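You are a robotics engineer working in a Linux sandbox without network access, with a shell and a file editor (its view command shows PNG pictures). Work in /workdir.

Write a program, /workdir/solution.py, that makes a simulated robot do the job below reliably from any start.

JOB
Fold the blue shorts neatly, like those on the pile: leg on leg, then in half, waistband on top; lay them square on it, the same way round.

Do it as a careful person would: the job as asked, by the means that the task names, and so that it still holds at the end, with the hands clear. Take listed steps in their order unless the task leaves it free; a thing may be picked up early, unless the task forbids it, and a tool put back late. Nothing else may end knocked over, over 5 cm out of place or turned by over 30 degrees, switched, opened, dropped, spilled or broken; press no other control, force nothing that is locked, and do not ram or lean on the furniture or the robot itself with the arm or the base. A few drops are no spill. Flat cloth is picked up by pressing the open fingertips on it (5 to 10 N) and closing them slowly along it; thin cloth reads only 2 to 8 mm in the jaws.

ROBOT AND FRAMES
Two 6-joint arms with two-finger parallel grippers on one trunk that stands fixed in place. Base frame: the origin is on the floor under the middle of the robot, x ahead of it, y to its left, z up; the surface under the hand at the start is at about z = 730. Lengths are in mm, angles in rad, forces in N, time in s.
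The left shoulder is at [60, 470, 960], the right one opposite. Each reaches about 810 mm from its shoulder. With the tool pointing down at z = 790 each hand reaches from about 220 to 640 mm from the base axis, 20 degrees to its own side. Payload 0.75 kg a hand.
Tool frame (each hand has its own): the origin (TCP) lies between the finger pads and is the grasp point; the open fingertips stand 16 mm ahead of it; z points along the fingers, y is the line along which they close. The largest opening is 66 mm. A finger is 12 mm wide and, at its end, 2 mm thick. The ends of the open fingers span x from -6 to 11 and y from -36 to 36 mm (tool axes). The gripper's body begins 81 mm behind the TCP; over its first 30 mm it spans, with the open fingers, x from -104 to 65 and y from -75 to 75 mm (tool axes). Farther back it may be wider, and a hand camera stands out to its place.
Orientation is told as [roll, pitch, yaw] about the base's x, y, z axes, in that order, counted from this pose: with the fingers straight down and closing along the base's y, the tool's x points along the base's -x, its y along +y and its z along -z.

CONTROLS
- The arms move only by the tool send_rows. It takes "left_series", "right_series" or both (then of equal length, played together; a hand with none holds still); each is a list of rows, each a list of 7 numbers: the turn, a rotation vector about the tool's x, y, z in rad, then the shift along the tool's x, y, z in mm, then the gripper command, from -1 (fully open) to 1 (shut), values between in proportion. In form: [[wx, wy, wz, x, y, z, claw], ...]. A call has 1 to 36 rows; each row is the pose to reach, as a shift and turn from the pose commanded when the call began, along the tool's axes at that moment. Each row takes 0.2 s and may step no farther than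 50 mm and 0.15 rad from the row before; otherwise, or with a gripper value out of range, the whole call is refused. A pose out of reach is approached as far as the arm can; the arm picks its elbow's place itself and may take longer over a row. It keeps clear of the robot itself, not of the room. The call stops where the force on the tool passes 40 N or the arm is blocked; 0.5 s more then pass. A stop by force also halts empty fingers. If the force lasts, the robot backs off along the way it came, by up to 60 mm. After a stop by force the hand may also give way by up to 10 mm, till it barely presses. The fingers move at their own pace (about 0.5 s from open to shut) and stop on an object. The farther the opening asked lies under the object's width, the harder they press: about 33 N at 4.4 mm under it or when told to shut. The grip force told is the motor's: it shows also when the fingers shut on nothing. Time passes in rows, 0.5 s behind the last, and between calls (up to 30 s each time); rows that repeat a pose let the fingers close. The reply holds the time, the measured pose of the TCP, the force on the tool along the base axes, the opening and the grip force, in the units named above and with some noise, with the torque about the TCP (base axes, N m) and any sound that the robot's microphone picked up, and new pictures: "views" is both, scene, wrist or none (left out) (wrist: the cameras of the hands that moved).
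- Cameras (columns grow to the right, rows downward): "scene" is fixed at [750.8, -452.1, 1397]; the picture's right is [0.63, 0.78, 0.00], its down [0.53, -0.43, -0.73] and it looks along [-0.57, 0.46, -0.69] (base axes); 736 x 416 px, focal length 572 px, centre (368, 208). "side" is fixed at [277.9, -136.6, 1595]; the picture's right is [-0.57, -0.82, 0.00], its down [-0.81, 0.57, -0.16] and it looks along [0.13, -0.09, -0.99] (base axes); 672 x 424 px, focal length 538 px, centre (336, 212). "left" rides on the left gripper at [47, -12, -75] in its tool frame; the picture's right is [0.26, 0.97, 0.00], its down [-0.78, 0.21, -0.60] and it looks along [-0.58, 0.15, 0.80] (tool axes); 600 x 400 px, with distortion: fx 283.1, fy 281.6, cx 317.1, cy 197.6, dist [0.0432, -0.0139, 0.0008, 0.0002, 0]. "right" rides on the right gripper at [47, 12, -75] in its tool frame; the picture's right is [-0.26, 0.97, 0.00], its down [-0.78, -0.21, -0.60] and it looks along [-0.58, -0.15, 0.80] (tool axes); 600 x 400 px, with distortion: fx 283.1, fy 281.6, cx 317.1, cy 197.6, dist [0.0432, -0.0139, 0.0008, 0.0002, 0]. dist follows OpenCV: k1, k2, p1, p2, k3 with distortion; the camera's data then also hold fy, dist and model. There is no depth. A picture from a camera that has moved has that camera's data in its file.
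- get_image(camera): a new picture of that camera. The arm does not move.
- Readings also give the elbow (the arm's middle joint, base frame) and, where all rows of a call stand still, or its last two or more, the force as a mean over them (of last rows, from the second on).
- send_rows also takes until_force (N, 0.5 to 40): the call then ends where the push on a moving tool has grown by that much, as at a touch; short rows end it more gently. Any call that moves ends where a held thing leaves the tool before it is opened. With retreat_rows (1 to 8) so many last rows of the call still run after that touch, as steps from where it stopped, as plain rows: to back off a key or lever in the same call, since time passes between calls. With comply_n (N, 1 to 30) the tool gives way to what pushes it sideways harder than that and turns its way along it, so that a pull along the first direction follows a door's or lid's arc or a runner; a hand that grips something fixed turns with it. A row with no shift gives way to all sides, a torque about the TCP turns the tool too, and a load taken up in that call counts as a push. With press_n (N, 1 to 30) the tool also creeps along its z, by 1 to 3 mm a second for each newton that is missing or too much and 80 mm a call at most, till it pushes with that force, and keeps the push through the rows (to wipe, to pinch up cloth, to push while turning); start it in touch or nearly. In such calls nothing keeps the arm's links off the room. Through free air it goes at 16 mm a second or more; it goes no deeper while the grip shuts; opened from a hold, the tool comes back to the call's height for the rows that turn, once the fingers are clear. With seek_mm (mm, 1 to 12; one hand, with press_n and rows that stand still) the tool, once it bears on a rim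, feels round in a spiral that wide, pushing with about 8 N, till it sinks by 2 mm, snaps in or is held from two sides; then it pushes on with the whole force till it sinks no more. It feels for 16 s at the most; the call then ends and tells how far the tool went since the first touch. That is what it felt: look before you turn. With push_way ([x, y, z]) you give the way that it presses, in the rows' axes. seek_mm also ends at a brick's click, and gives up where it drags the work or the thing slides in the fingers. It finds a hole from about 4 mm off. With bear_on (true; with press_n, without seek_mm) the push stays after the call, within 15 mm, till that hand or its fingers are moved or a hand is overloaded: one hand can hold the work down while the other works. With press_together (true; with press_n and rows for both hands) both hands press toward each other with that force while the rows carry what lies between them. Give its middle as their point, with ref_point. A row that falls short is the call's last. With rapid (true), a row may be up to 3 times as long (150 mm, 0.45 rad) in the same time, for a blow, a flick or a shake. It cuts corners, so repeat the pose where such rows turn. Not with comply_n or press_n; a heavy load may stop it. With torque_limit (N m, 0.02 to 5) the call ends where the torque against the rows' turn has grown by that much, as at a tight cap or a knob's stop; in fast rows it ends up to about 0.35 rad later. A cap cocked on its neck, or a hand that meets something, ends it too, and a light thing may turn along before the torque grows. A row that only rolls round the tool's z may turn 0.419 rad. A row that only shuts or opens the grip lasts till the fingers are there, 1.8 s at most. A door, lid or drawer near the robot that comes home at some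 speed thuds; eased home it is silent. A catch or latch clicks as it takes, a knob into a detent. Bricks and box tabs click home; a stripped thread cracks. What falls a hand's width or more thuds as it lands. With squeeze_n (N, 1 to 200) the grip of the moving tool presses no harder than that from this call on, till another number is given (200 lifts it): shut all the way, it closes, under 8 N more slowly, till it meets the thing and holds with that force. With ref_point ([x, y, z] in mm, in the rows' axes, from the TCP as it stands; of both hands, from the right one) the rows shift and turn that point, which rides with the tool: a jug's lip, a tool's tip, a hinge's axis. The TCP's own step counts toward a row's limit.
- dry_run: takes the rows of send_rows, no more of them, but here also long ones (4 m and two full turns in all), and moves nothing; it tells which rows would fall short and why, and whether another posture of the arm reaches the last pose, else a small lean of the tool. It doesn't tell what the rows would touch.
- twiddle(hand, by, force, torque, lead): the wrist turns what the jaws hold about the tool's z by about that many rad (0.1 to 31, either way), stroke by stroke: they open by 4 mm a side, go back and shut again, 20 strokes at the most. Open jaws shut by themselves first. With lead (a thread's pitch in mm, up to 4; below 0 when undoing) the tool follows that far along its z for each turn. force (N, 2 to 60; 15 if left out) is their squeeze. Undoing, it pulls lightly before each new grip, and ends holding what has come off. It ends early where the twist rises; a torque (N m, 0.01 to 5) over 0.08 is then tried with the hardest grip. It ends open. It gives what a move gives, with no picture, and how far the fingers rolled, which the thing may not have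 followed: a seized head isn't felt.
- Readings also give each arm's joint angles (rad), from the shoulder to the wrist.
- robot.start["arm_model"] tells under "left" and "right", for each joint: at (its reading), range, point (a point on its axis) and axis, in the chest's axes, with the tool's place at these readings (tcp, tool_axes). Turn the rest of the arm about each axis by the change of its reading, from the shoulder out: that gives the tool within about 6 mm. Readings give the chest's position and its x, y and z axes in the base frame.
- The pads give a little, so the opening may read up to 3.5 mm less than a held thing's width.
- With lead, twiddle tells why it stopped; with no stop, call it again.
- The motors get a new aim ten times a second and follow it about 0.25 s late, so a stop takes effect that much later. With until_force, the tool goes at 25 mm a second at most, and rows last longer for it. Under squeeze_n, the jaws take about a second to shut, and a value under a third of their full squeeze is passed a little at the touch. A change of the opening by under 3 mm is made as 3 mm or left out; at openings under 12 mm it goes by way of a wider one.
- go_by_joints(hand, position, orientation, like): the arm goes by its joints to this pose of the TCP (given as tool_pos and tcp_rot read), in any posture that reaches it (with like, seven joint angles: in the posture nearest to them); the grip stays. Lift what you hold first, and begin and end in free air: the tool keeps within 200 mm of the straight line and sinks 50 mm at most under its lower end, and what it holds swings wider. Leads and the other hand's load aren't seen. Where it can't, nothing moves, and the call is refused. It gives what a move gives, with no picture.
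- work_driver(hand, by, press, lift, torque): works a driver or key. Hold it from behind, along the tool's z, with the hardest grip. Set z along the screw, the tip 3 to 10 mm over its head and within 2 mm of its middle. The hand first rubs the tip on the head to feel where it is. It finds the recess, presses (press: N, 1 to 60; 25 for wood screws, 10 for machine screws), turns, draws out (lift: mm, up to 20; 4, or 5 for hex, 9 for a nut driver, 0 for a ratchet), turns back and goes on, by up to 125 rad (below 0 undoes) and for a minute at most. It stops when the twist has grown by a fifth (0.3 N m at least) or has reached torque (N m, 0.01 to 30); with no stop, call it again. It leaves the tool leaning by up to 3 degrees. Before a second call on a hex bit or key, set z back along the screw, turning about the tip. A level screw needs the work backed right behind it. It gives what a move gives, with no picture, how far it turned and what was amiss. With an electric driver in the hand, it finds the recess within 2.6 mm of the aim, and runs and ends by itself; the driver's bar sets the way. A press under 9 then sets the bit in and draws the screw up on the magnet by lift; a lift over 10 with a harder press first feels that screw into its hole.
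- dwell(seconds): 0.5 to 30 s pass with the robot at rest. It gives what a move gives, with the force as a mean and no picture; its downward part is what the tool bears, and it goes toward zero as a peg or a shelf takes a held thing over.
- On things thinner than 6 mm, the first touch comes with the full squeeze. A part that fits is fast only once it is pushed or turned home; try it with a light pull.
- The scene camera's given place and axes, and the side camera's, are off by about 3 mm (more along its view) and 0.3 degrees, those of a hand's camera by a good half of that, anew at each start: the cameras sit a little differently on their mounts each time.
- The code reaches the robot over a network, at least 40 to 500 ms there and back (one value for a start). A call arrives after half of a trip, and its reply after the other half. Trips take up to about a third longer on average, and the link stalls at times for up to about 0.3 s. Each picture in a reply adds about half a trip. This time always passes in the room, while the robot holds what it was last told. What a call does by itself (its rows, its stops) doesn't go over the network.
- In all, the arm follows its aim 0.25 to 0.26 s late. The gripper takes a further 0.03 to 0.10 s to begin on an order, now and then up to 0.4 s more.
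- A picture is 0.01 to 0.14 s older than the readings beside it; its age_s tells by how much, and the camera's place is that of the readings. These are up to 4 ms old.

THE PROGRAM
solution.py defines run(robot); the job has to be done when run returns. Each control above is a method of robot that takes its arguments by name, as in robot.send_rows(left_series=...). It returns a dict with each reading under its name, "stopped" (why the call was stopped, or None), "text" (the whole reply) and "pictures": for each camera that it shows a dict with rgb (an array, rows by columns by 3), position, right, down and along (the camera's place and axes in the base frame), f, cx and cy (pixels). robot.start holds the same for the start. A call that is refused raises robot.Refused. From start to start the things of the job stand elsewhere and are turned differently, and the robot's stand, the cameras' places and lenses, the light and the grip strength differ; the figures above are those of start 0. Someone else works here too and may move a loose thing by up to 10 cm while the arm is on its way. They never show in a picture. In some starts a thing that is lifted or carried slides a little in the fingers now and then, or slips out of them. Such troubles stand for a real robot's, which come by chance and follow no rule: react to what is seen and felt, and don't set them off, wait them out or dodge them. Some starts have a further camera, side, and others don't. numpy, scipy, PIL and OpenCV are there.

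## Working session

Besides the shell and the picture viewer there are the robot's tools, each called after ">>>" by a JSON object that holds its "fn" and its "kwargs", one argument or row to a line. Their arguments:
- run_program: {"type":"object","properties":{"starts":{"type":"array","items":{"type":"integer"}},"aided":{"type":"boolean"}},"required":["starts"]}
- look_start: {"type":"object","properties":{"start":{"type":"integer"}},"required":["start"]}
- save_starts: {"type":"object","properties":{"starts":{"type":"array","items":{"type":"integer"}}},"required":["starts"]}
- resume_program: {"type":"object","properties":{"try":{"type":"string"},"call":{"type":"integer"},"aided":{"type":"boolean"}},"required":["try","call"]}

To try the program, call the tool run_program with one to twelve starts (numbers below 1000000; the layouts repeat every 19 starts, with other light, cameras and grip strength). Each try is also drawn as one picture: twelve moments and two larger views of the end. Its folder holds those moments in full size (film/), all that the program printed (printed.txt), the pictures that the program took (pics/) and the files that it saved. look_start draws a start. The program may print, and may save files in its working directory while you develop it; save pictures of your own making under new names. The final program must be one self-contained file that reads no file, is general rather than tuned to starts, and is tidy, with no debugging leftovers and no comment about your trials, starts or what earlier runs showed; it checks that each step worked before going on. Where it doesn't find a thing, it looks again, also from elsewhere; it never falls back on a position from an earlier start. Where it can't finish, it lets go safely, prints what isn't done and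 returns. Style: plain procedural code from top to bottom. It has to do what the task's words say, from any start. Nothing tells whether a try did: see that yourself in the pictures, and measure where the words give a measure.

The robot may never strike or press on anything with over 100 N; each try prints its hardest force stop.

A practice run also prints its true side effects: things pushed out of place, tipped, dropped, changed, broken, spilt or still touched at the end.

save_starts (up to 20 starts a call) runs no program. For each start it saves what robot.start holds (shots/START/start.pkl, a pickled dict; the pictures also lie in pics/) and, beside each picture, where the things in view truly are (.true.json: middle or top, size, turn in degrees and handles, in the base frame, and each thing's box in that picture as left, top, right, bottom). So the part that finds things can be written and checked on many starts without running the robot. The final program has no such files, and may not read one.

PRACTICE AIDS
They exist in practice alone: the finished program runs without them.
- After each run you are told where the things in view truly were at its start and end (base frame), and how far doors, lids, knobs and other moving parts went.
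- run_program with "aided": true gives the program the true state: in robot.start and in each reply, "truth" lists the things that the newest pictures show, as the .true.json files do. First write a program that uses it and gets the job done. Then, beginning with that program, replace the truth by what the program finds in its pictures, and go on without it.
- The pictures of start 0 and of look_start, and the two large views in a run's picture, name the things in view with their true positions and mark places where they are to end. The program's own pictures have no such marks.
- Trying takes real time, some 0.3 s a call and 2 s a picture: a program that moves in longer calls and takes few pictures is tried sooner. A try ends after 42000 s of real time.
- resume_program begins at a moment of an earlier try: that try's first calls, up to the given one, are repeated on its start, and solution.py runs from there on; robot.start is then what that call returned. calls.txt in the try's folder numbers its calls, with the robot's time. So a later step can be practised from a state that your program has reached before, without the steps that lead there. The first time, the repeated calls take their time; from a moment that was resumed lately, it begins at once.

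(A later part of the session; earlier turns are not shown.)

View /workdir/pics/t.png

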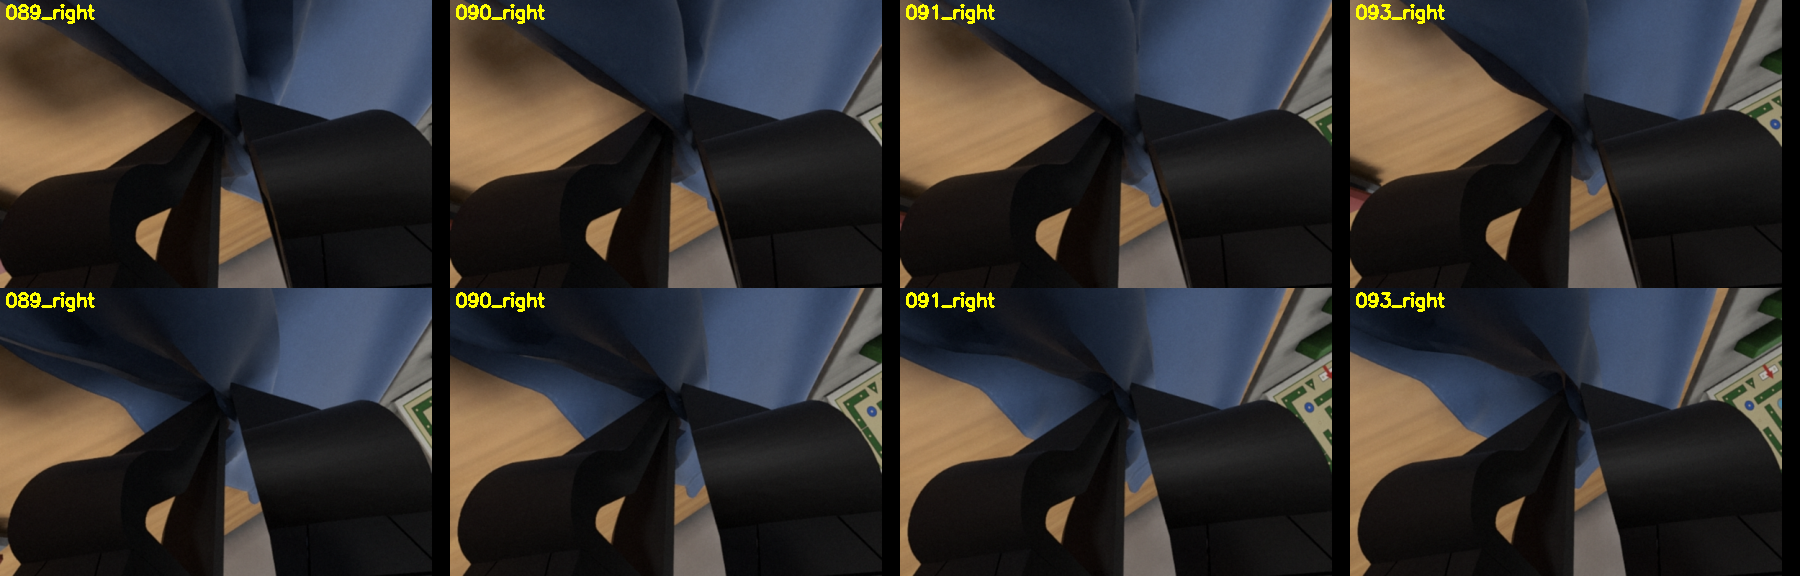

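```bash
cd /workdir; wc -l fin/*.py; cat fin/a.py
```

```text
   699 fin/a.py
   684 fin/a_025.py
   684 fin/a_027.py
   690 fin/a_035.py
   367 fin/b.py
   336 fin/b_025.py
   329 fin/b_027.py
   359 fin/b_035.py
    79 fin/log.py
    54 fin/mock.py
    16 fin/res.py
     1 fin/v0.py
     1 fin/v1.py
     4 fin/x1.py
     2 fin/x2.py
    10 fin/x3.py
  4315 total
"""Folds the blue shorts like those on the pile and lays them square on it.

1. The arms and cameras are calibrated on the outline of the spread shorts.
2. The shorts are slid through a quarter turn, folded leg on leg, and slid back.
3. Only the right hand reaches the pile, so the pile is pushed up beside the shorts.
4. Both hands lift the shorts by the line of the second fold and lay them on the pile, waistband on top.
5. The pile is pushed back to where it stood.

A pose on the table is (x, y, angle). Outlines and spots on the shorts are (u, n): u runs from the hems towards the waist
(on folded shorts from the cross fold), n to the left of the centre seam. A tool is the matrix of the hand's axes.
"""
import cv2
import numpy as np
from scipy.optimize import least_squares
from scipy.spatial.transform import Rotation

LEFT, RIGHT = "left", "right"
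HANDS = (LEFT, RIGHT)
SHOULDER = {LEFT: np.array([60.0, 470.0, 960.0]), RIGHT: np.array([60.0, -470.0, 960.0])}
FINGERS_DOWN = np.diag([-1.0, 1.0, -1.0])
TIP = 16.0                      # fingertips ahead of the TCP
OPEN = 66.0

TABLE = 730.0
PILE_TOP = TABLE + 32
PILE_EDGE = TABLE + 19          # the level at which the pile's outline is seen
PACKET_EDGE = PILE_TOP + 12     # the same for the folded blue shorts on it

SIDE = np.array([(187, 0), (183, 8), (172, 15), (150, 19), (0, 35), (0, 318), (165, 303), (177, 298), (188, 287), (210, 286),
                 (250, 279), (300, 265), (350, 246), (400, 223), (440, 198), (483, 198), (478, 160), (478, 0)], float)
SPREAD = np.vstack([SIDE, SIDE[-2:0:-1] * [1, -1]])
HALVED = SIDE[::-1] * [1, -1]
FOLDED = np.array([(2, -9), (280, -4), (279, -201), (240, -202), (204, -222), (204, -297), (191, -298), (191, -311),
                   (60, -301), (3, -286)], float)
LENGTH = 480.0                  # from the hems to the waist
CENTRE = np.array([240.0, 0.0])     # of the spread shorts
MIDDLE = np.array([139.0, -158.5])  # of folded shorts

MAP_X, MAP_Y, CELL = (-50.0, 1050.0), (-950.0, 600.0), 5.0
ARM_DOUBT = np.r_[[0.03] * 6, [0.003] * 3, [0.003] * 3, [1.5] * 3]   # joint offsets, joint sag, the camera's turn and shift
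MOUNT_DOUBT = np.r_[[0.005] * 3, [3.0] * 3]                          # a fixed camera's turn and shift

# The last reply, each camera's errors and colour cast, and for each hand its plan (where it is meant to be),
# its aim (what it was told) and its trim (the difference).
state = {}


class Failed(Exception):
    """A step could not be done."""


# ---------------------------------------------------------------- geometry

def unit(angle):
    return np.array([np.cos(angle), np.sin(angle)])


def axes(angle):
    return np.array([unit(angle), unit(angle + np.pi / 2)])


def world(pose, spots):
    return pose[:2] + np.asarray(spots, float) @ axes(pose[2])


def local(pose, places):
    return (np.asarray(places, float) - pose[:2]) @ axes(pose[2]).T


def leftward(pose):
    return unit(pose[2] + np.pi / 2)


def placed(spot, place, angle):
    """The pose that puts a spot of an outline at this place."""
    return np.r_[np.asarray(place, float) - np.asarray(spot, float) @ axes(angle), angle]


def at_height(place, z):
    return np.array([place[0], place[1], z], float)


def distance(place, other):
    return np.linalg.norm(np.subtract(place, other), axis=-1)


def apart(pose, other, spots):
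    """How far the spots lie apart at most between two poses."""
    return distance(world(pose, spots), world(other, spots)).max()


def turn(vector):
    return Rotation.from_rotvec(vector).as_matrix()


def turn_vector(matrix):
    return Rotation.from_matrix(matrix).as_rotvec()


def grid(xs, ys):
    return np.stack(np.meshgrid(xs, ys, indexing="ij"), -1)


def outside(outline, spots):
    """The distance of the spots from an outline, negative inside it."""
    edge = np.roll(outline, -1, 0) - outline
    offset = spots[:, None] - outline
    rest = offset - np.clip((offset * edge).sum(2) / (edge * edge).sum(1), 0, 1)[..., None] * edge
    gap = np.hypot(rest[..., 0], rest[..., 1]).min(1)
    with np.errstate(divide="ignore", invalid="ignore"):
        share = offset[..., 1] / edge[:, 1]
        crossed = (share >= 0) & (share < 1) & (offset[..., 0] < share * edge[:, 0])
    return np.where(crossed.sum(1) % 2, -gap, gap)


# ---------------------------------------------------------------- where the hands truly are

def reading(hand, reply):
    """The fingertips' place and the tool, as the motors tell them."""
    tool = Rotation.from_euler("xyz", reply[hand + "_tcp_rot"]).as_matrix() @ FINGERS_DOWN
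    return np.array(reply[hand + "_tool_pos"]) + TIP * tool[:, 2], tool


def error_twists(hand, reply, point):
    """Turn and shift at a point on the hand for each unit of joint offset, joint sag and camera mount error."""
    model = state["model"][hand]
    rotation, shift, joints = np.eye(3), np.zeros(3), []
    for place, axis, was, now in zip(model["point"], model["axis"], model["at"], reply[hand + "_joint angles"]):
        place, axis = rotation @ place + shift, rotation @ axis
        if axis.any():
            joints.append((place + reply["chest position"], axis))
            step = turn(axis * (now - was))
            rotation, shift = step @ rotation, step @ (shift - place) + place
    places, ways = np.array(joints).transpose(1, 0, 2)
    offsets = np.c_[ways, np.cross(ways, point - places)]
    tip, tool = reading(hand, reply)
    weights = [(8, (places[1] + places[2]) / 2), (4, places[2]), (7, (places[2] + places[4]) / 2), (10, tip - 120 * tool[:, 2])]
    sags = []
    for joint, first in ((1, 0), (2, 2), (4, 3)):
        moment = sum(np.cross(place - places[joint], [0, 0, -weight / 1000]) for weight, place in weights[first:])
        sags.append(offsets[joint] * (moment @ ways[joint]))
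    return np.vstack([offsets, sags, np.kron(np.eye(2), tool.T)])


def where(hand):
    """The fingertips' true place and the true tool."""
    tip, tool = reading(hand, state["reply"])
    twist = state["error"][hand][:9] @ error_twists(hand, state["reply"], tip)[:9]
    return tip + twist[3:], turn(twist[:3]) @ tool


def holds(hand, width):
    """Whether the shut fingers have cloth of at least this thickness between them."""
    return state["plan"][hand][2] == 0 and state["reply"][hand + "_grip_width"] >= width


# ---------------------------------------------------------------- pictures

def chroma(rgb):
    """Blueness, greenness and brightness of each pixel."""
    log = np.log(cv2.GaussianBlur(rgb.astype(np.float32), (0, 0), 0.9) + 4)
    return log[..., 2] - log[..., 0], log[..., 1] - (log[..., 0] + log[..., 2]) / 2, np.exp(log.max(2))


def colour_cast(pictures):
    """A camera's cast: the shift that brings its commonest hues onto denim blue, wood and grey."""
    blueness, greenness, bright = np.hstack([np.array(chroma(picture["rgb"])).reshape(3, -1) for picture in pictures])
    hues, shifts = np.arange(-1.5, 1.5, 0.02), np.arange(-0.45, 0.46, 0.02)
    counts = np.sqrt(np.convolve(np.histogram(blueness[bright > 50], len(hues), (-1.51, 1.49))[0], np.hanning(11), "same"))
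    scores = sum(share * np.interp(shifts + hue, hues, counts) for hue, share in ((0.5, 1), (-0.71, 1), (-0.02, 0.5)))
    shift = shifts[scores.argmax()]
    blue = (np.abs(blueness - shift - 0.5) < 0.15) & (bright > 50)
    return shift, np.median(greenness[blue]) + 0.03 if blue.sum() > 500 else 0.0


def near(mask, radius):
    solid = cv2.morphologyEx(mask.astype(np.uint8), cv2.MORPH_OPEN, np.ones((3, 3), np.uint8))
    return cv2.dilate(solid, cv2.getStructuringElement(cv2.MORPH_ELLIPSE, (2 * radius + 1,) * 2)) > 0


def crossings(field, allowed):
    """Sub-pixel places where the field changes its sign."""
    found = []
    for down, right in ((1, 0), (0, 1)):
        here, there = field[:-1, :-1], field[down:field.shape[0] - 1 + down, right:field.shape[1] - 1 + right]
        rows, columns = np.nonzero((here * there < 0) & allowed[:-1, :-1])
        share = here[rows, columns] / (here[rows, columns] - there[rows, columns])
        found.append(np.c_[columns + share * right, rows + share * down])
    return np.vstack(found)


def make_view(camera, reply):
    """A picture sorted into blue, red and wood, with the sight lines to the edges of the blue and of the red."""
    picture = reply["pictures"][camera]
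    blueness, greenness, bright = chroma(picture["rgb"])
    blueness, greenness = blueness - state["cast"][camera][0], greenness - state["cast"][camera][1]
    blue = (blueness > 0.22) & (np.abs(greenness) < 0.13) & (bright > 25)
    wood = (blueness < -0.4) & (greenness > -0.08) & (greenness < 0.2) & (bright > 40)
    red = (blueness < -0.35) & (greenness < -0.19) & (bright > 35)
    lens = np.array([[picture["f"], 0, picture["cx"]], [0, picture.get("fy", picture["f"]), picture["cy"]], [0, 0, 1]], float)
    view = {"camera": camera, "blue": blue, "red": red, "wood": wood, "lens": lens, "lines": {},
            "distortion": np.array(picture.get("dist", np.zeros(5)), float), "origin": np.array(picture["position"], float),
            "axes": np.array([picture["right"], picture["down"], picture["along"]], float)}
    view["twists"] = error_twists(camera, reply, view["origin"]) if camera in HANDS else np.eye(6)
    edges = {"blue": crossings(blueness + 0.08, near(blue, 4) & near(wood | red, 4)),
             "red": crossings(greenness + 0.17, near(red, 4) & ~near(blue, 4))}
    for colour, pixels in edges.items():
        pixels = pixels[::1 + len(pixels) // 400]
        flat = cv2.undistortPoints(pixels[:, None], lens, view["distortion"])[:, 0] if len(pixels) else pixels
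        view["lines"][colour] = np.c_[flat, np.ones(len(flat))]
    return view


def camera_pose(view, error=None):
    twist = (state["error"][view["camera"]] if error is None else error) @ view["twists"]
    return view["origin"] + twist[3:], view["axes"] @ turn(twist[:3]).T


def on_plane(view, lines, z, error=None):
    """Where sight lines meet the level z, and how many millimetres a pixel spans there."""
    origin, frame = camera_pose(view, error)
    ways = lines @ frame
    length = (z - origin[2]) / np.minimum(ways[:, 2], -1e-3)
    return origin[:2] + length[:, None] * ways[:, :2], length * np.linalg.norm(ways, axis=1) / view["lens"][0, 0]


def sample(view, image, places, z):
    """What an image of this view shows at places on the level z; 0 outside the picture."""
    origin, frame = camera_pose(view)
    seen = (places - origin[:2]) @ frame[:, :2].T + (z - origin[2]) * frame[:, 2]
    flat = seen[..., :2] / np.maximum(seen[..., 2:], 1e-3)
    radius = np.minimum((flat ** 2).sum(-1, keepdims=True), 3)
    bent = flat * (1 + view["distortion"][0] * radius + view["distortion"][1] * radius ** 2)
    pixels = bent * np.diag(view["lens"])[:2] + view["lens"][:2, 2]
    return cv2.remap(image.astype(np.float32), np.clip(pixels, -9, 9999).astype(np.float32), None, cv2.INTER_LINEAR)


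def evidence(views, colour, places, z):
    """From 1 where the views show the colour to -1 where they show what lies under it; 0 where nothing is seen."""
    total = 0
    for view in views:
        under = view["wood"] | view["red"] if colour == "blue" else view["wood"]
        total = total + sample(view, view[colour] * 1.0 - under, places, z)
    return np.clip(total, -1, 1)


def edge_points(views, colour, z):
    found = [on_plane(view, view["lines"][colour], z) for view in views]
    return np.vstack([places[span < 3.5] for places, span in found])


# ---------------------------------------------------------------- finding outlines

def search(views, colour, outline, z, angle):
    """The rough pose, turned by about this angle, at which the outline best encloses the colour; None if there is none."""
    seen = evidence(views, colour, grid(np.arange(*MAP_X, CELL), np.arange(*MAP_Y, CELL)), z).astype(np.float32)
    best_score, best = 0.5, None
    for tried in angle + np.arange(-0.6, 0.61, 0.04):
        corners = outline @ axes(tried)
        low = corners.min(0) - 30
        inner = np.zeros(((corners.max(0) + 30 - low) / CELL).astype(int), np.uint8)
        cv2.fillPoly(inner, [np.round((corners - low)[:, ::-1] / CELL).astype(np.int32)], 1)
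        pattern = 2 * inner.astype(np.float32) - cv2.dilate(inner, np.ones((11, 11), np.uint8))
        scores = cv2.matchTemplate(seen, pattern, cv2.TM_CCORR) / inner.sum()
        cell = np.unravel_index(scores.argmax(), scores.shape)
        if scores[cell] > best_score:
            best_score, best = scores[cell], np.r_[[MAP_X[0], MAP_Y[0]] + CELL * np.array(cell) - low, tried]
    return best


def refine(points, outline, pose, gates=(25, 12)):
    """The pose that lays the outline on the edge points near it; None if they are too few."""
    for gate in gates:
        chosen = points[np.abs(outside(outline, local(pose, points))) < gate]
        if len(chosen) < 40:
            return None
        pose = least_squares(lambda p: outside(outline, local(p, chosen)), pose, loss="cauchy", f_scale=gate / 4, x_scale=[1, 1, 0.004]).x
    return pose


def find(views, colour, outline, z, angle):
    rough = search(views, colour, outline, z, angle)
    return None if rough is None else refine(edge_points(views, colour, z), outline, rough)


def mismatch(views, colour, outline, pose, z):
    """The share of what is seen along the outline that has the wrong colour for this pose."""
    spots = grid(np.arange(-80.0, 570, 10), np.arange(-400.0, 410, 10))
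    gap = outside(outline, spots.reshape(-1, 2)).reshape(spots.shape[:2])
    seen = evidence(views, colour, world(pose, spots), z) * np.sign(gap) * (np.abs(gap) > 20) * (np.abs(gap) < 80)
    return (seen > 0.5).sum() / ((np.abs(seen) > 0.5).sum() + 50)


def shift_onto(points, outline, pose, scale, guess=(0, 0)):
    """The shift that lays the outline on the edge points; it stays small in a direction that they leave open."""
    return least_squares(lambda s: np.r_[outside(outline, local(pose, points - s)), 0.2 * s], guess, loss="soft_l1", f_scale=scale).x


def offset_seen(views, hand, outline, pose, spot, z):
    """How far the blue edges round a spot lie from where the pose has them, in this hand's view; None if they aren't seen."""
    views = [view for view in views if view["camera"] == hand]
    points, shift = edge_points(views, "blue", z), np.zeros(2)
    spots = local(pose, points)
    outward = np.column_stack([outside(outline, spots + step) - outside(outline, spots) for step in np.eye(2)])
    if len(points):     # a finger that mirrors the table has blue beyond it; a true edge has not
        points = points[evidence(views, "blue", world(pose, spots + 4 * outward)[None], z)[0] < 0.5]
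< truncated lines 325-413 >
...[hand][2])
    state["trim"][hand] = (tip - true_tip, tool @ true_tool.T)


def play(robot, paths, views=None, **options):
    """Runs rows of (fingertip place, tool, opening) for each hand."""
    count = max(len(path) for path in paths.values())
    paths = {hand: path + path[-1:] * (count - len(path)) for hand, path in paths.items()}
    for first in range(0, count, 36):
        series = {"views": views} if views and first + 36 >= count else {}
        for hand, path in paths.items():
            (first_tip, first_tool), (shift, rotation) = state["aim"][hand], state["trim"][hand]
            rows = series[hand + "_series"] = []
            for row in path[first:first + 36]:
                tip, tool = row[0] + shift, rotation @ row[1]
                step = first_tool.T @ (tip - TIP * tool[:, 2] - first_tip + TIP * first_tool[:, 2])
                rows.append(np.r_[turn_vector(first_tool.T @ tool), step, np.clip(1 - 2 * row[2] / OPEN, -1, 1)].tolist())
                state["aim"][hand], state["plan"][hand] = (tip, tool), row
        try:
            state["reply"] = robot.send_rows(**series, **options)
            trouble = state["reply"]["stopped"] or ("out of reach" if "out of reach" in state["reply"]["text"] else None)
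        except robot.Refused as refusal:
            trouble = refusal
        if trouble:
            for hand in paths:
                take_bearings(hand)
            raise Failed(f"a move ended early ({trouble})")


def move(robot, ways, step=45.0, hold=0, **options):
    """Leads the hands together through waypoints of (fingertip place, tool, opening); what one leaves out stays as it is."""
    paths = {}
    for hand in ways:
        (tip, tool), (shift, rotation) = state["aim"][hand], state["trim"][hand]
        paths[hand] = [(tip - shift, rotation.T @ tool, state["plan"][hand][2])]
    last = {hand: state["plan"][hand] for hand in ways}
    for index in range(max(len(way) for way in ways.values())):
        legs, count = {}, 1
        for hand, way in ways.items():
            start, given = paths[hand][-1], way[min(index, len(way) - 1)]
            goal = last[hand] = (*given, *last[hand][len(given):])
            shift, spin = goal[0] - start[0], turn_vector(goal[1] @ start[1].T)
            legs[hand] = (start, shift, spin, goal[2])
            count = max(count, int(np.ceil(np.linalg.norm(shift) / step)), int(np.ceil(np.linalg.norm(spin) / 0.14)))
        for hand, ((tip, tool, gap), shift, spin, opening) in legs.items():
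            for share in np.arange(1, count + 1) / count:
                paths[hand].append((tip + share * shift, turn(share * spin) @ tool, (1 - share) * gap + share * opening))
    play(robot, {hand: path[1:] + path[-1:] * hold for hand, path in paths.items()}, **options)


def carry(robot, ways, **options):
    """Moves through waypoints of (fingertip place, yaw), leaning the tools no more than their reach needs."""
    move(robot, {hand: [(tip, leaning(hand, tip, yaw)) for tip, yaw in way] for hand, way in ways.items()}, 35, **options)


def miss(hand):
    """The shift and the turn from where the hand truly stands to where it is meant to be."""
    (tip, tool), (goal_tip, goal_tool, _) = where(hand), state["plan"][hand]
    return goal_tip - tip, turn_vector(goal_tool @ tool.T)


def trim(hands):
    """Adds what the soft joints leave the hands short by to their next commands."""
    for hand in hands:
        (shift, rotation), (short, twist) = state["trim"][hand], miss(hand)
        state["trim"][hand] = (shift + np.clip(short * [0.9, 0.9, 0.7], -20, 20), turn(np.clip(twist, -0.07, 0.07)) @ rotation)


def retarget(hand, shift):
    """Shifts the place where the hand is meant to be; settle then takes it there."""
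    state["plan"][hand] = (state["plan"][hand][0] + shift, *state["plan"][hand][1:])
    state["trim"][hand] = (state["trim"][hand][0] - shift, state["trim"][hand][1])


def settle(robot, hands, tolerance):
    """Comes down afresh on the same place, with trimmed commands, until the hands truly stand there."""
    for _ in range(3):
        misses = {hand: miss(hand) for hand in hands}
        hands = [hand for hand, (short, twist) in misses.items()
                 if np.linalg.norm(short * [1, 1, 0.35]) > tolerance or np.linalg.norm(twist) > 0.007 * tolerance]
        if not hands:
            return
        trim(hands)
        plans = {hand: state["plan"][hand] for hand in hands}
        move(robot, {hand: [(tip - back * tool[:, 2],) for back in (40, 40, 20, 0)] for hand, (tip, tool, _) in plans.items()}, hold=1)


def hover(robot, grips, z, **options):
    """Brings the hands over grips of (place, yaw, opening, dip). The finger that dip points to stands that much lower."""
    ways = {}
    for hand, (place, yaw, opening, dip) in grips.items():
        tool = turn(np.cross([0, 0, 1], at_height(dip, 0)) / opening) @ leaning(hand, at_height(place, z), yaw, True)
        tip = at_height(place, z + 23)
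        ways[hand] = [(tip - 45 * tool[:, 2], tool, opening), (tip,)]
    move(robot, ways, hold=2, **options)


def pressing(place, tool, z):
    """Where to send fingertips that are to press on the level z: the farther the arm reaches, the more it gives."""
    return at_height(place, z + 6 - 22 * np.hypot(tool[0, 2], tool[1, 2]))


def touch(robot, hands, z):
    """Sets the fingertips on what lies under them, pressing on until each hand feels it."""
    rises = (6, 0, 0, 0, 0, 0)
    for _ in range(5):
        plans = {hand: state["plan"][hand] for hand in hands}
        paths = {hand: [(pressing(tip, tool, z + up), tool, gap) for up in rises] for hand, (tip, tool, gap) in plans.items()}
        try:
            play(robot, paths, press_n=4)
        except Failed:
            continue
        hands, rises = [hand for hand in hands if state["reply"][hand + "_force"][2] < 5], (0, 0, 0)
        if not hands:
            return


def note_sinking(hands):
    """Brings plan and aim up to date with how far the hands sank while they pressed."""
    for hand in hands:
        tip, tool, opening = state["plan"][hand]
        sunk = at_height((0, 0), pressing(tip, tool, where(hand)[0][2] - 11)[2] - tip[2])
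        state["aim"][hand] = (state["aim"][hand][0] + sunk, state["aim"][hand][1])
        state["plan"][hand] = (tip + sunk, tool, opening)


def shut(robot, shifts, force, pace):
    """Shuts the pressed fingertips along the cloth, by pace millimetres a row, while each hand moves by its shift."""
    paths = {hand: [] for hand in shifts}
    for hand, shift in shifts.items():
        tip, tool, opening = state["plan"][hand]
        for row, gap in enumerate([*np.arange(opening - pace, 12, -pace), 0.0]):
            share = min((opening - gap + pace / 2) / opening, 1)
            nudge = 0.15 * (-1) ** row      # a row without any shift would wait for the fingers
            paths[hand].append((tip + at_height(share * shift + nudge, 0), tool, gap))
    try:
        play(robot, paths, press_n=force)
        note_sinking(shifts)
    except Failed as why:
        print("The fingers may not have shut well:", why)


def release(robot, hands, opening, sweeps=None, rises=(3, 8)):
    """Opens the fingers and lifts them off; with sweeps they first brush aside, which lays a pinched edge out again."""
    ways = {hand: [] for hand in hands}
    for hand in hands:
        start, tool, gap = state["plan"][hand]
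        for row, up in enumerate((*rises, 25, 55, 85), 1):
            tip = start + at_height(sweeps[hand] * min(row / len(rises), 1) if sweeps else (0, 0), up)
            ways[hand].append((tip, within_reach(hand, tip, tool), max(gap + (opening - gap) * min(row / 3, 1), 14)))
    move(robot, ways)


# ---------------------------------------------------------------- looking

def both(tip, yaw, tilt):
    """A post of (fingertip place, yaw, tilt) for the left hand, and its mirror image for the right."""
    return {LEFT: (tip, yaw, tilt), RIGHT: ((tip[0], -tip[1], tip[2]), -yaw, tilt)}


ROUND = (both((340, 190, 980), -0.3, 0.0), both((560, 230, 980), -2.0, 0.3), both((430, 250, 1100), -1.2, 0.0),
         both((290, 430, 1100), -0.6, -0.2))
HIGH_ROUND = (both((330, 250, 1130), -0.2, 0.0), both((450, 330, 1100), -1.5, 0.1), both((290, 560, 1100), 0.0, -0.1))
OVER_TURNED = both((440, 280, 1020), -1.0, 0.1)
OVER_CROSSWISE = both((400, 280, 1020), -1.0, 0.1)
OVER_HALVED = {LEFT: ((380, 370, 1020), -0.6, 0.1), RIGHT: ((380, -80, 1020), 0.9, 0.2)}
ASIDE = both((340, 330, 1040), -0.5, 0.0)


def over_pile(pile):
    x, y = world(pile, MIDDLE)
    return {RIGHT: ((max(x - 130, 290), y - 40, 1080), 0.0, 0.0)}


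def round_pile(pile):
    (x, y), side = world(pile, MIDDLE), world(pile, (MIDDLE[0], 0))[1]
    return [{RIGHT: ((max(x - 110, 285), y - 50, 1080), 0.0, -0.25), LEFT: ((x, side + 120, 1045), -1.4, 0.22)},
            {RIGHT: ((x + 10, y - 50, 1080), 0.0, 0.0)}]


def go_to(robot, post, **options):
    ways = {}
    for hand, (tip, yaw, tilt) in post.items():
        tip = np.array(tip, float)
        ways[hand] = [(tip, pointing(yaw, tilt, bearing(hand, tip)), OPEN)]
    move(robot, ways, **options)


def shoot(robot, *posts):
    """Takes the open hands to the posts for a picture each, then adds those of the fixed cameras."""
    shots = []
    for post in posts:
        go_to(robot, post, hold=2, views="wrist")
        shots += [(hand, state["reply"]) for hand in state["reply"]["pictures"]]
    return shots + [(camera, robot.get_image(camera=camera)) for camera in state["cameras"] if camera not in HANDS]


def look(robot, *posts):
    return [make_view(*shot) for shot in shoot(robot, *posts)]


def last_views():
    return [make_view(camera, state["reply"]) for camera in state["reply"]["pictures"]]


def locate(robot, post, colour, outline, z, angle):
    """Finds an outline from a post, or else from all round, and makes sure that the cloth has that shape."""
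    for posts in ((post,), HIGH_ROUND):
        views = look(robot, *posts)
        pose = find(views, colour, outline, z, angle)
        if pose is not None and mismatch(views, colour, outline, pose, z) < 0.12:
            return pose
    raise Failed(f"the {colour} shorts don't lie as they should")


def survey(robot):
    """Looks the table over from several sides, calibrates the arms and cameras, and finds the spread shorts and the pile."""
    for posts in (ROUND, HIGH_ROUND + ROUND):
        shots = shoot(robot, *posts)
        state["cast"] = {camera: colour_cast([reply["pictures"][camera] for name, reply in shots if name == camera])
                         for camera in state["cameras"]}
        views = [make_view(*shot) for shot in shots]
        shorts = search(views, "blue", SPREAD, TABLE + 3, 0.0)
        if shorts is None:
            continue
        state["error"], shorts, misfit = calibrate(views, shorts)
        for hand in HANDS:
            take_bearings(hand)
        pile = find(views, "red", FOLDED, PILE_EDGE, 0.0)
        if misfit < 2 and pile is not None:
            return shorts, pile
    raise Failed("the spread shorts and the pile weren't found")


# ---------------------------------------------------------------- sliding and pinching cloth

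def swing(start, end, count):
    """Poses on the way from one pose to another, turning about the one point that stays in place."""
    angle = end[2] - start[2]
    pivot = np.linalg.solve(np.eye(2) - axes(angle).T, end[:2] - start[:2] @ axes(angle))
    return [np.r_[pivot + (start[:2] - pivot) @ axes(angle * share), start[2] + angle * share] for share in np.linspace(0, 1, count)]


def glide(start, end, spot, count):
    """Poses on the way from one pose to another, with one spot going straight."""
    ends = [np.r_[world(pose, spot), pose[2]] for pose in (start, end)]
    return [placed(spot, (x, y), angle) for x, y, angle in np.linspace(*ends, count)]


def clear_of(pile, outline, pose, gap):
    """The pose, moved to the left as far as is needed to leave a gap to the pile."""
    return pose + [0, max(world(pile, FOLDED)[:, 1].max() + gap - world(pose, outline)[:, 1].min(), 0), 0]


def slide(robot, outline, poses, spots, z, stretch, opening=50.0):
    """Presses both hands on the shorts and slides them through the poses, drawing the cloth between the hands taut.

    It is left undone where the shorts no longer lie at the first pose; the caller looks at the outcome in any case."""
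    yaws, spots = {}, dict(spots)
    for hand in HANDS:
        reaches = [distance(world(pose, spots[hand]), SHOULDER[hand][:2]) for pose in poses]
        farthest = poses[np.argmax(reaches)]
        yaws[hand] = bearing(hand, world(farthest, spots[hand])) - farthest[2]
        spots[hand] = spots[hand] - max(max(reaches) - 698, 0) * unit(yaws[hand])
    along = (spots[LEFT] - spots[RIGHT]) / distance(spots[LEFT], spots[RIGHT])
    ways = {hand: [] for hand in HANDS}
    for index, pose in enumerate(poses[1:], 1):
        for hand, sign in ((LEFT, 0.5), (RIGHT, -0.5)):
            place = world(pose, spots[hand] + sign * stretch * min(index / 3, 1) * along)
            tool = leaning(hand, at_height(place, z), pose[2] + yaws[hand], True)
            ways[hand].append((pressing(place, tool, z), tool))
    try:
        hover(robot, {hand: (world(poses[0], spots[hand]), poses[0][2] + yaws[hand], opening, (0, 0)) for hand in HANDS}, z,
              views="wrist")
        if mismatch(last_views(), "blue", outline, poses[0], z) < 0.15:
            settle(robot, HANDS, 4)
            touch(robot, HANDS, z)
            move(robot, ways, 30, press_n=5)
            note_sinking(HANDS)
    except Failed as why:
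        print("A slide was cut short:", why)
    release(robot, HANDS, opening)


def pinch(robot, outline, pose, edges, z, opening, beside, force, pace, follow):
    """Pinches edges given as (spot, side, yaw, dip): one finger lands so far beside the edge, the other on the cloth.

    While the fingers shut, the hand goes inward by the share follow of its opening, so that the outer finger scoops.
    Without follow the edge is a corner, and the hand is aimed at it in both directions."""
    out = {hand: side * leftward(pose) for hand, (_, side, _, _) in edges.items()}
    hover(robot, {hand: (world(pose, spot) - (opening / 2 - beside) * out[hand], pose[2] + yaw, opening, dip * out[hand])
                  for hand, (spot, _, yaw, dip) in edges.items()}, z, views="wrist")
    views = last_views()
    for hand, (spot, _, _, _) in edges.items():
        offset = offset_seen(views, hand, outline, pose, spot, z)
        if offset is None:
            raise Failed(f"the edge to be pinched isn't under the {hand} hand")
        if follow:
            offset = -outside(outline, local(pose, [world(pose, spot) - offset]))[0] * out[hand]
        retarget(hand, at_height(offset, 0))
    settle(robot, edges, 2.5)
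    touch(robot, list(edges), z)
    shut(robot, {hand: -follow * opening * out[hand] for hand in edges}, force, pace)
```

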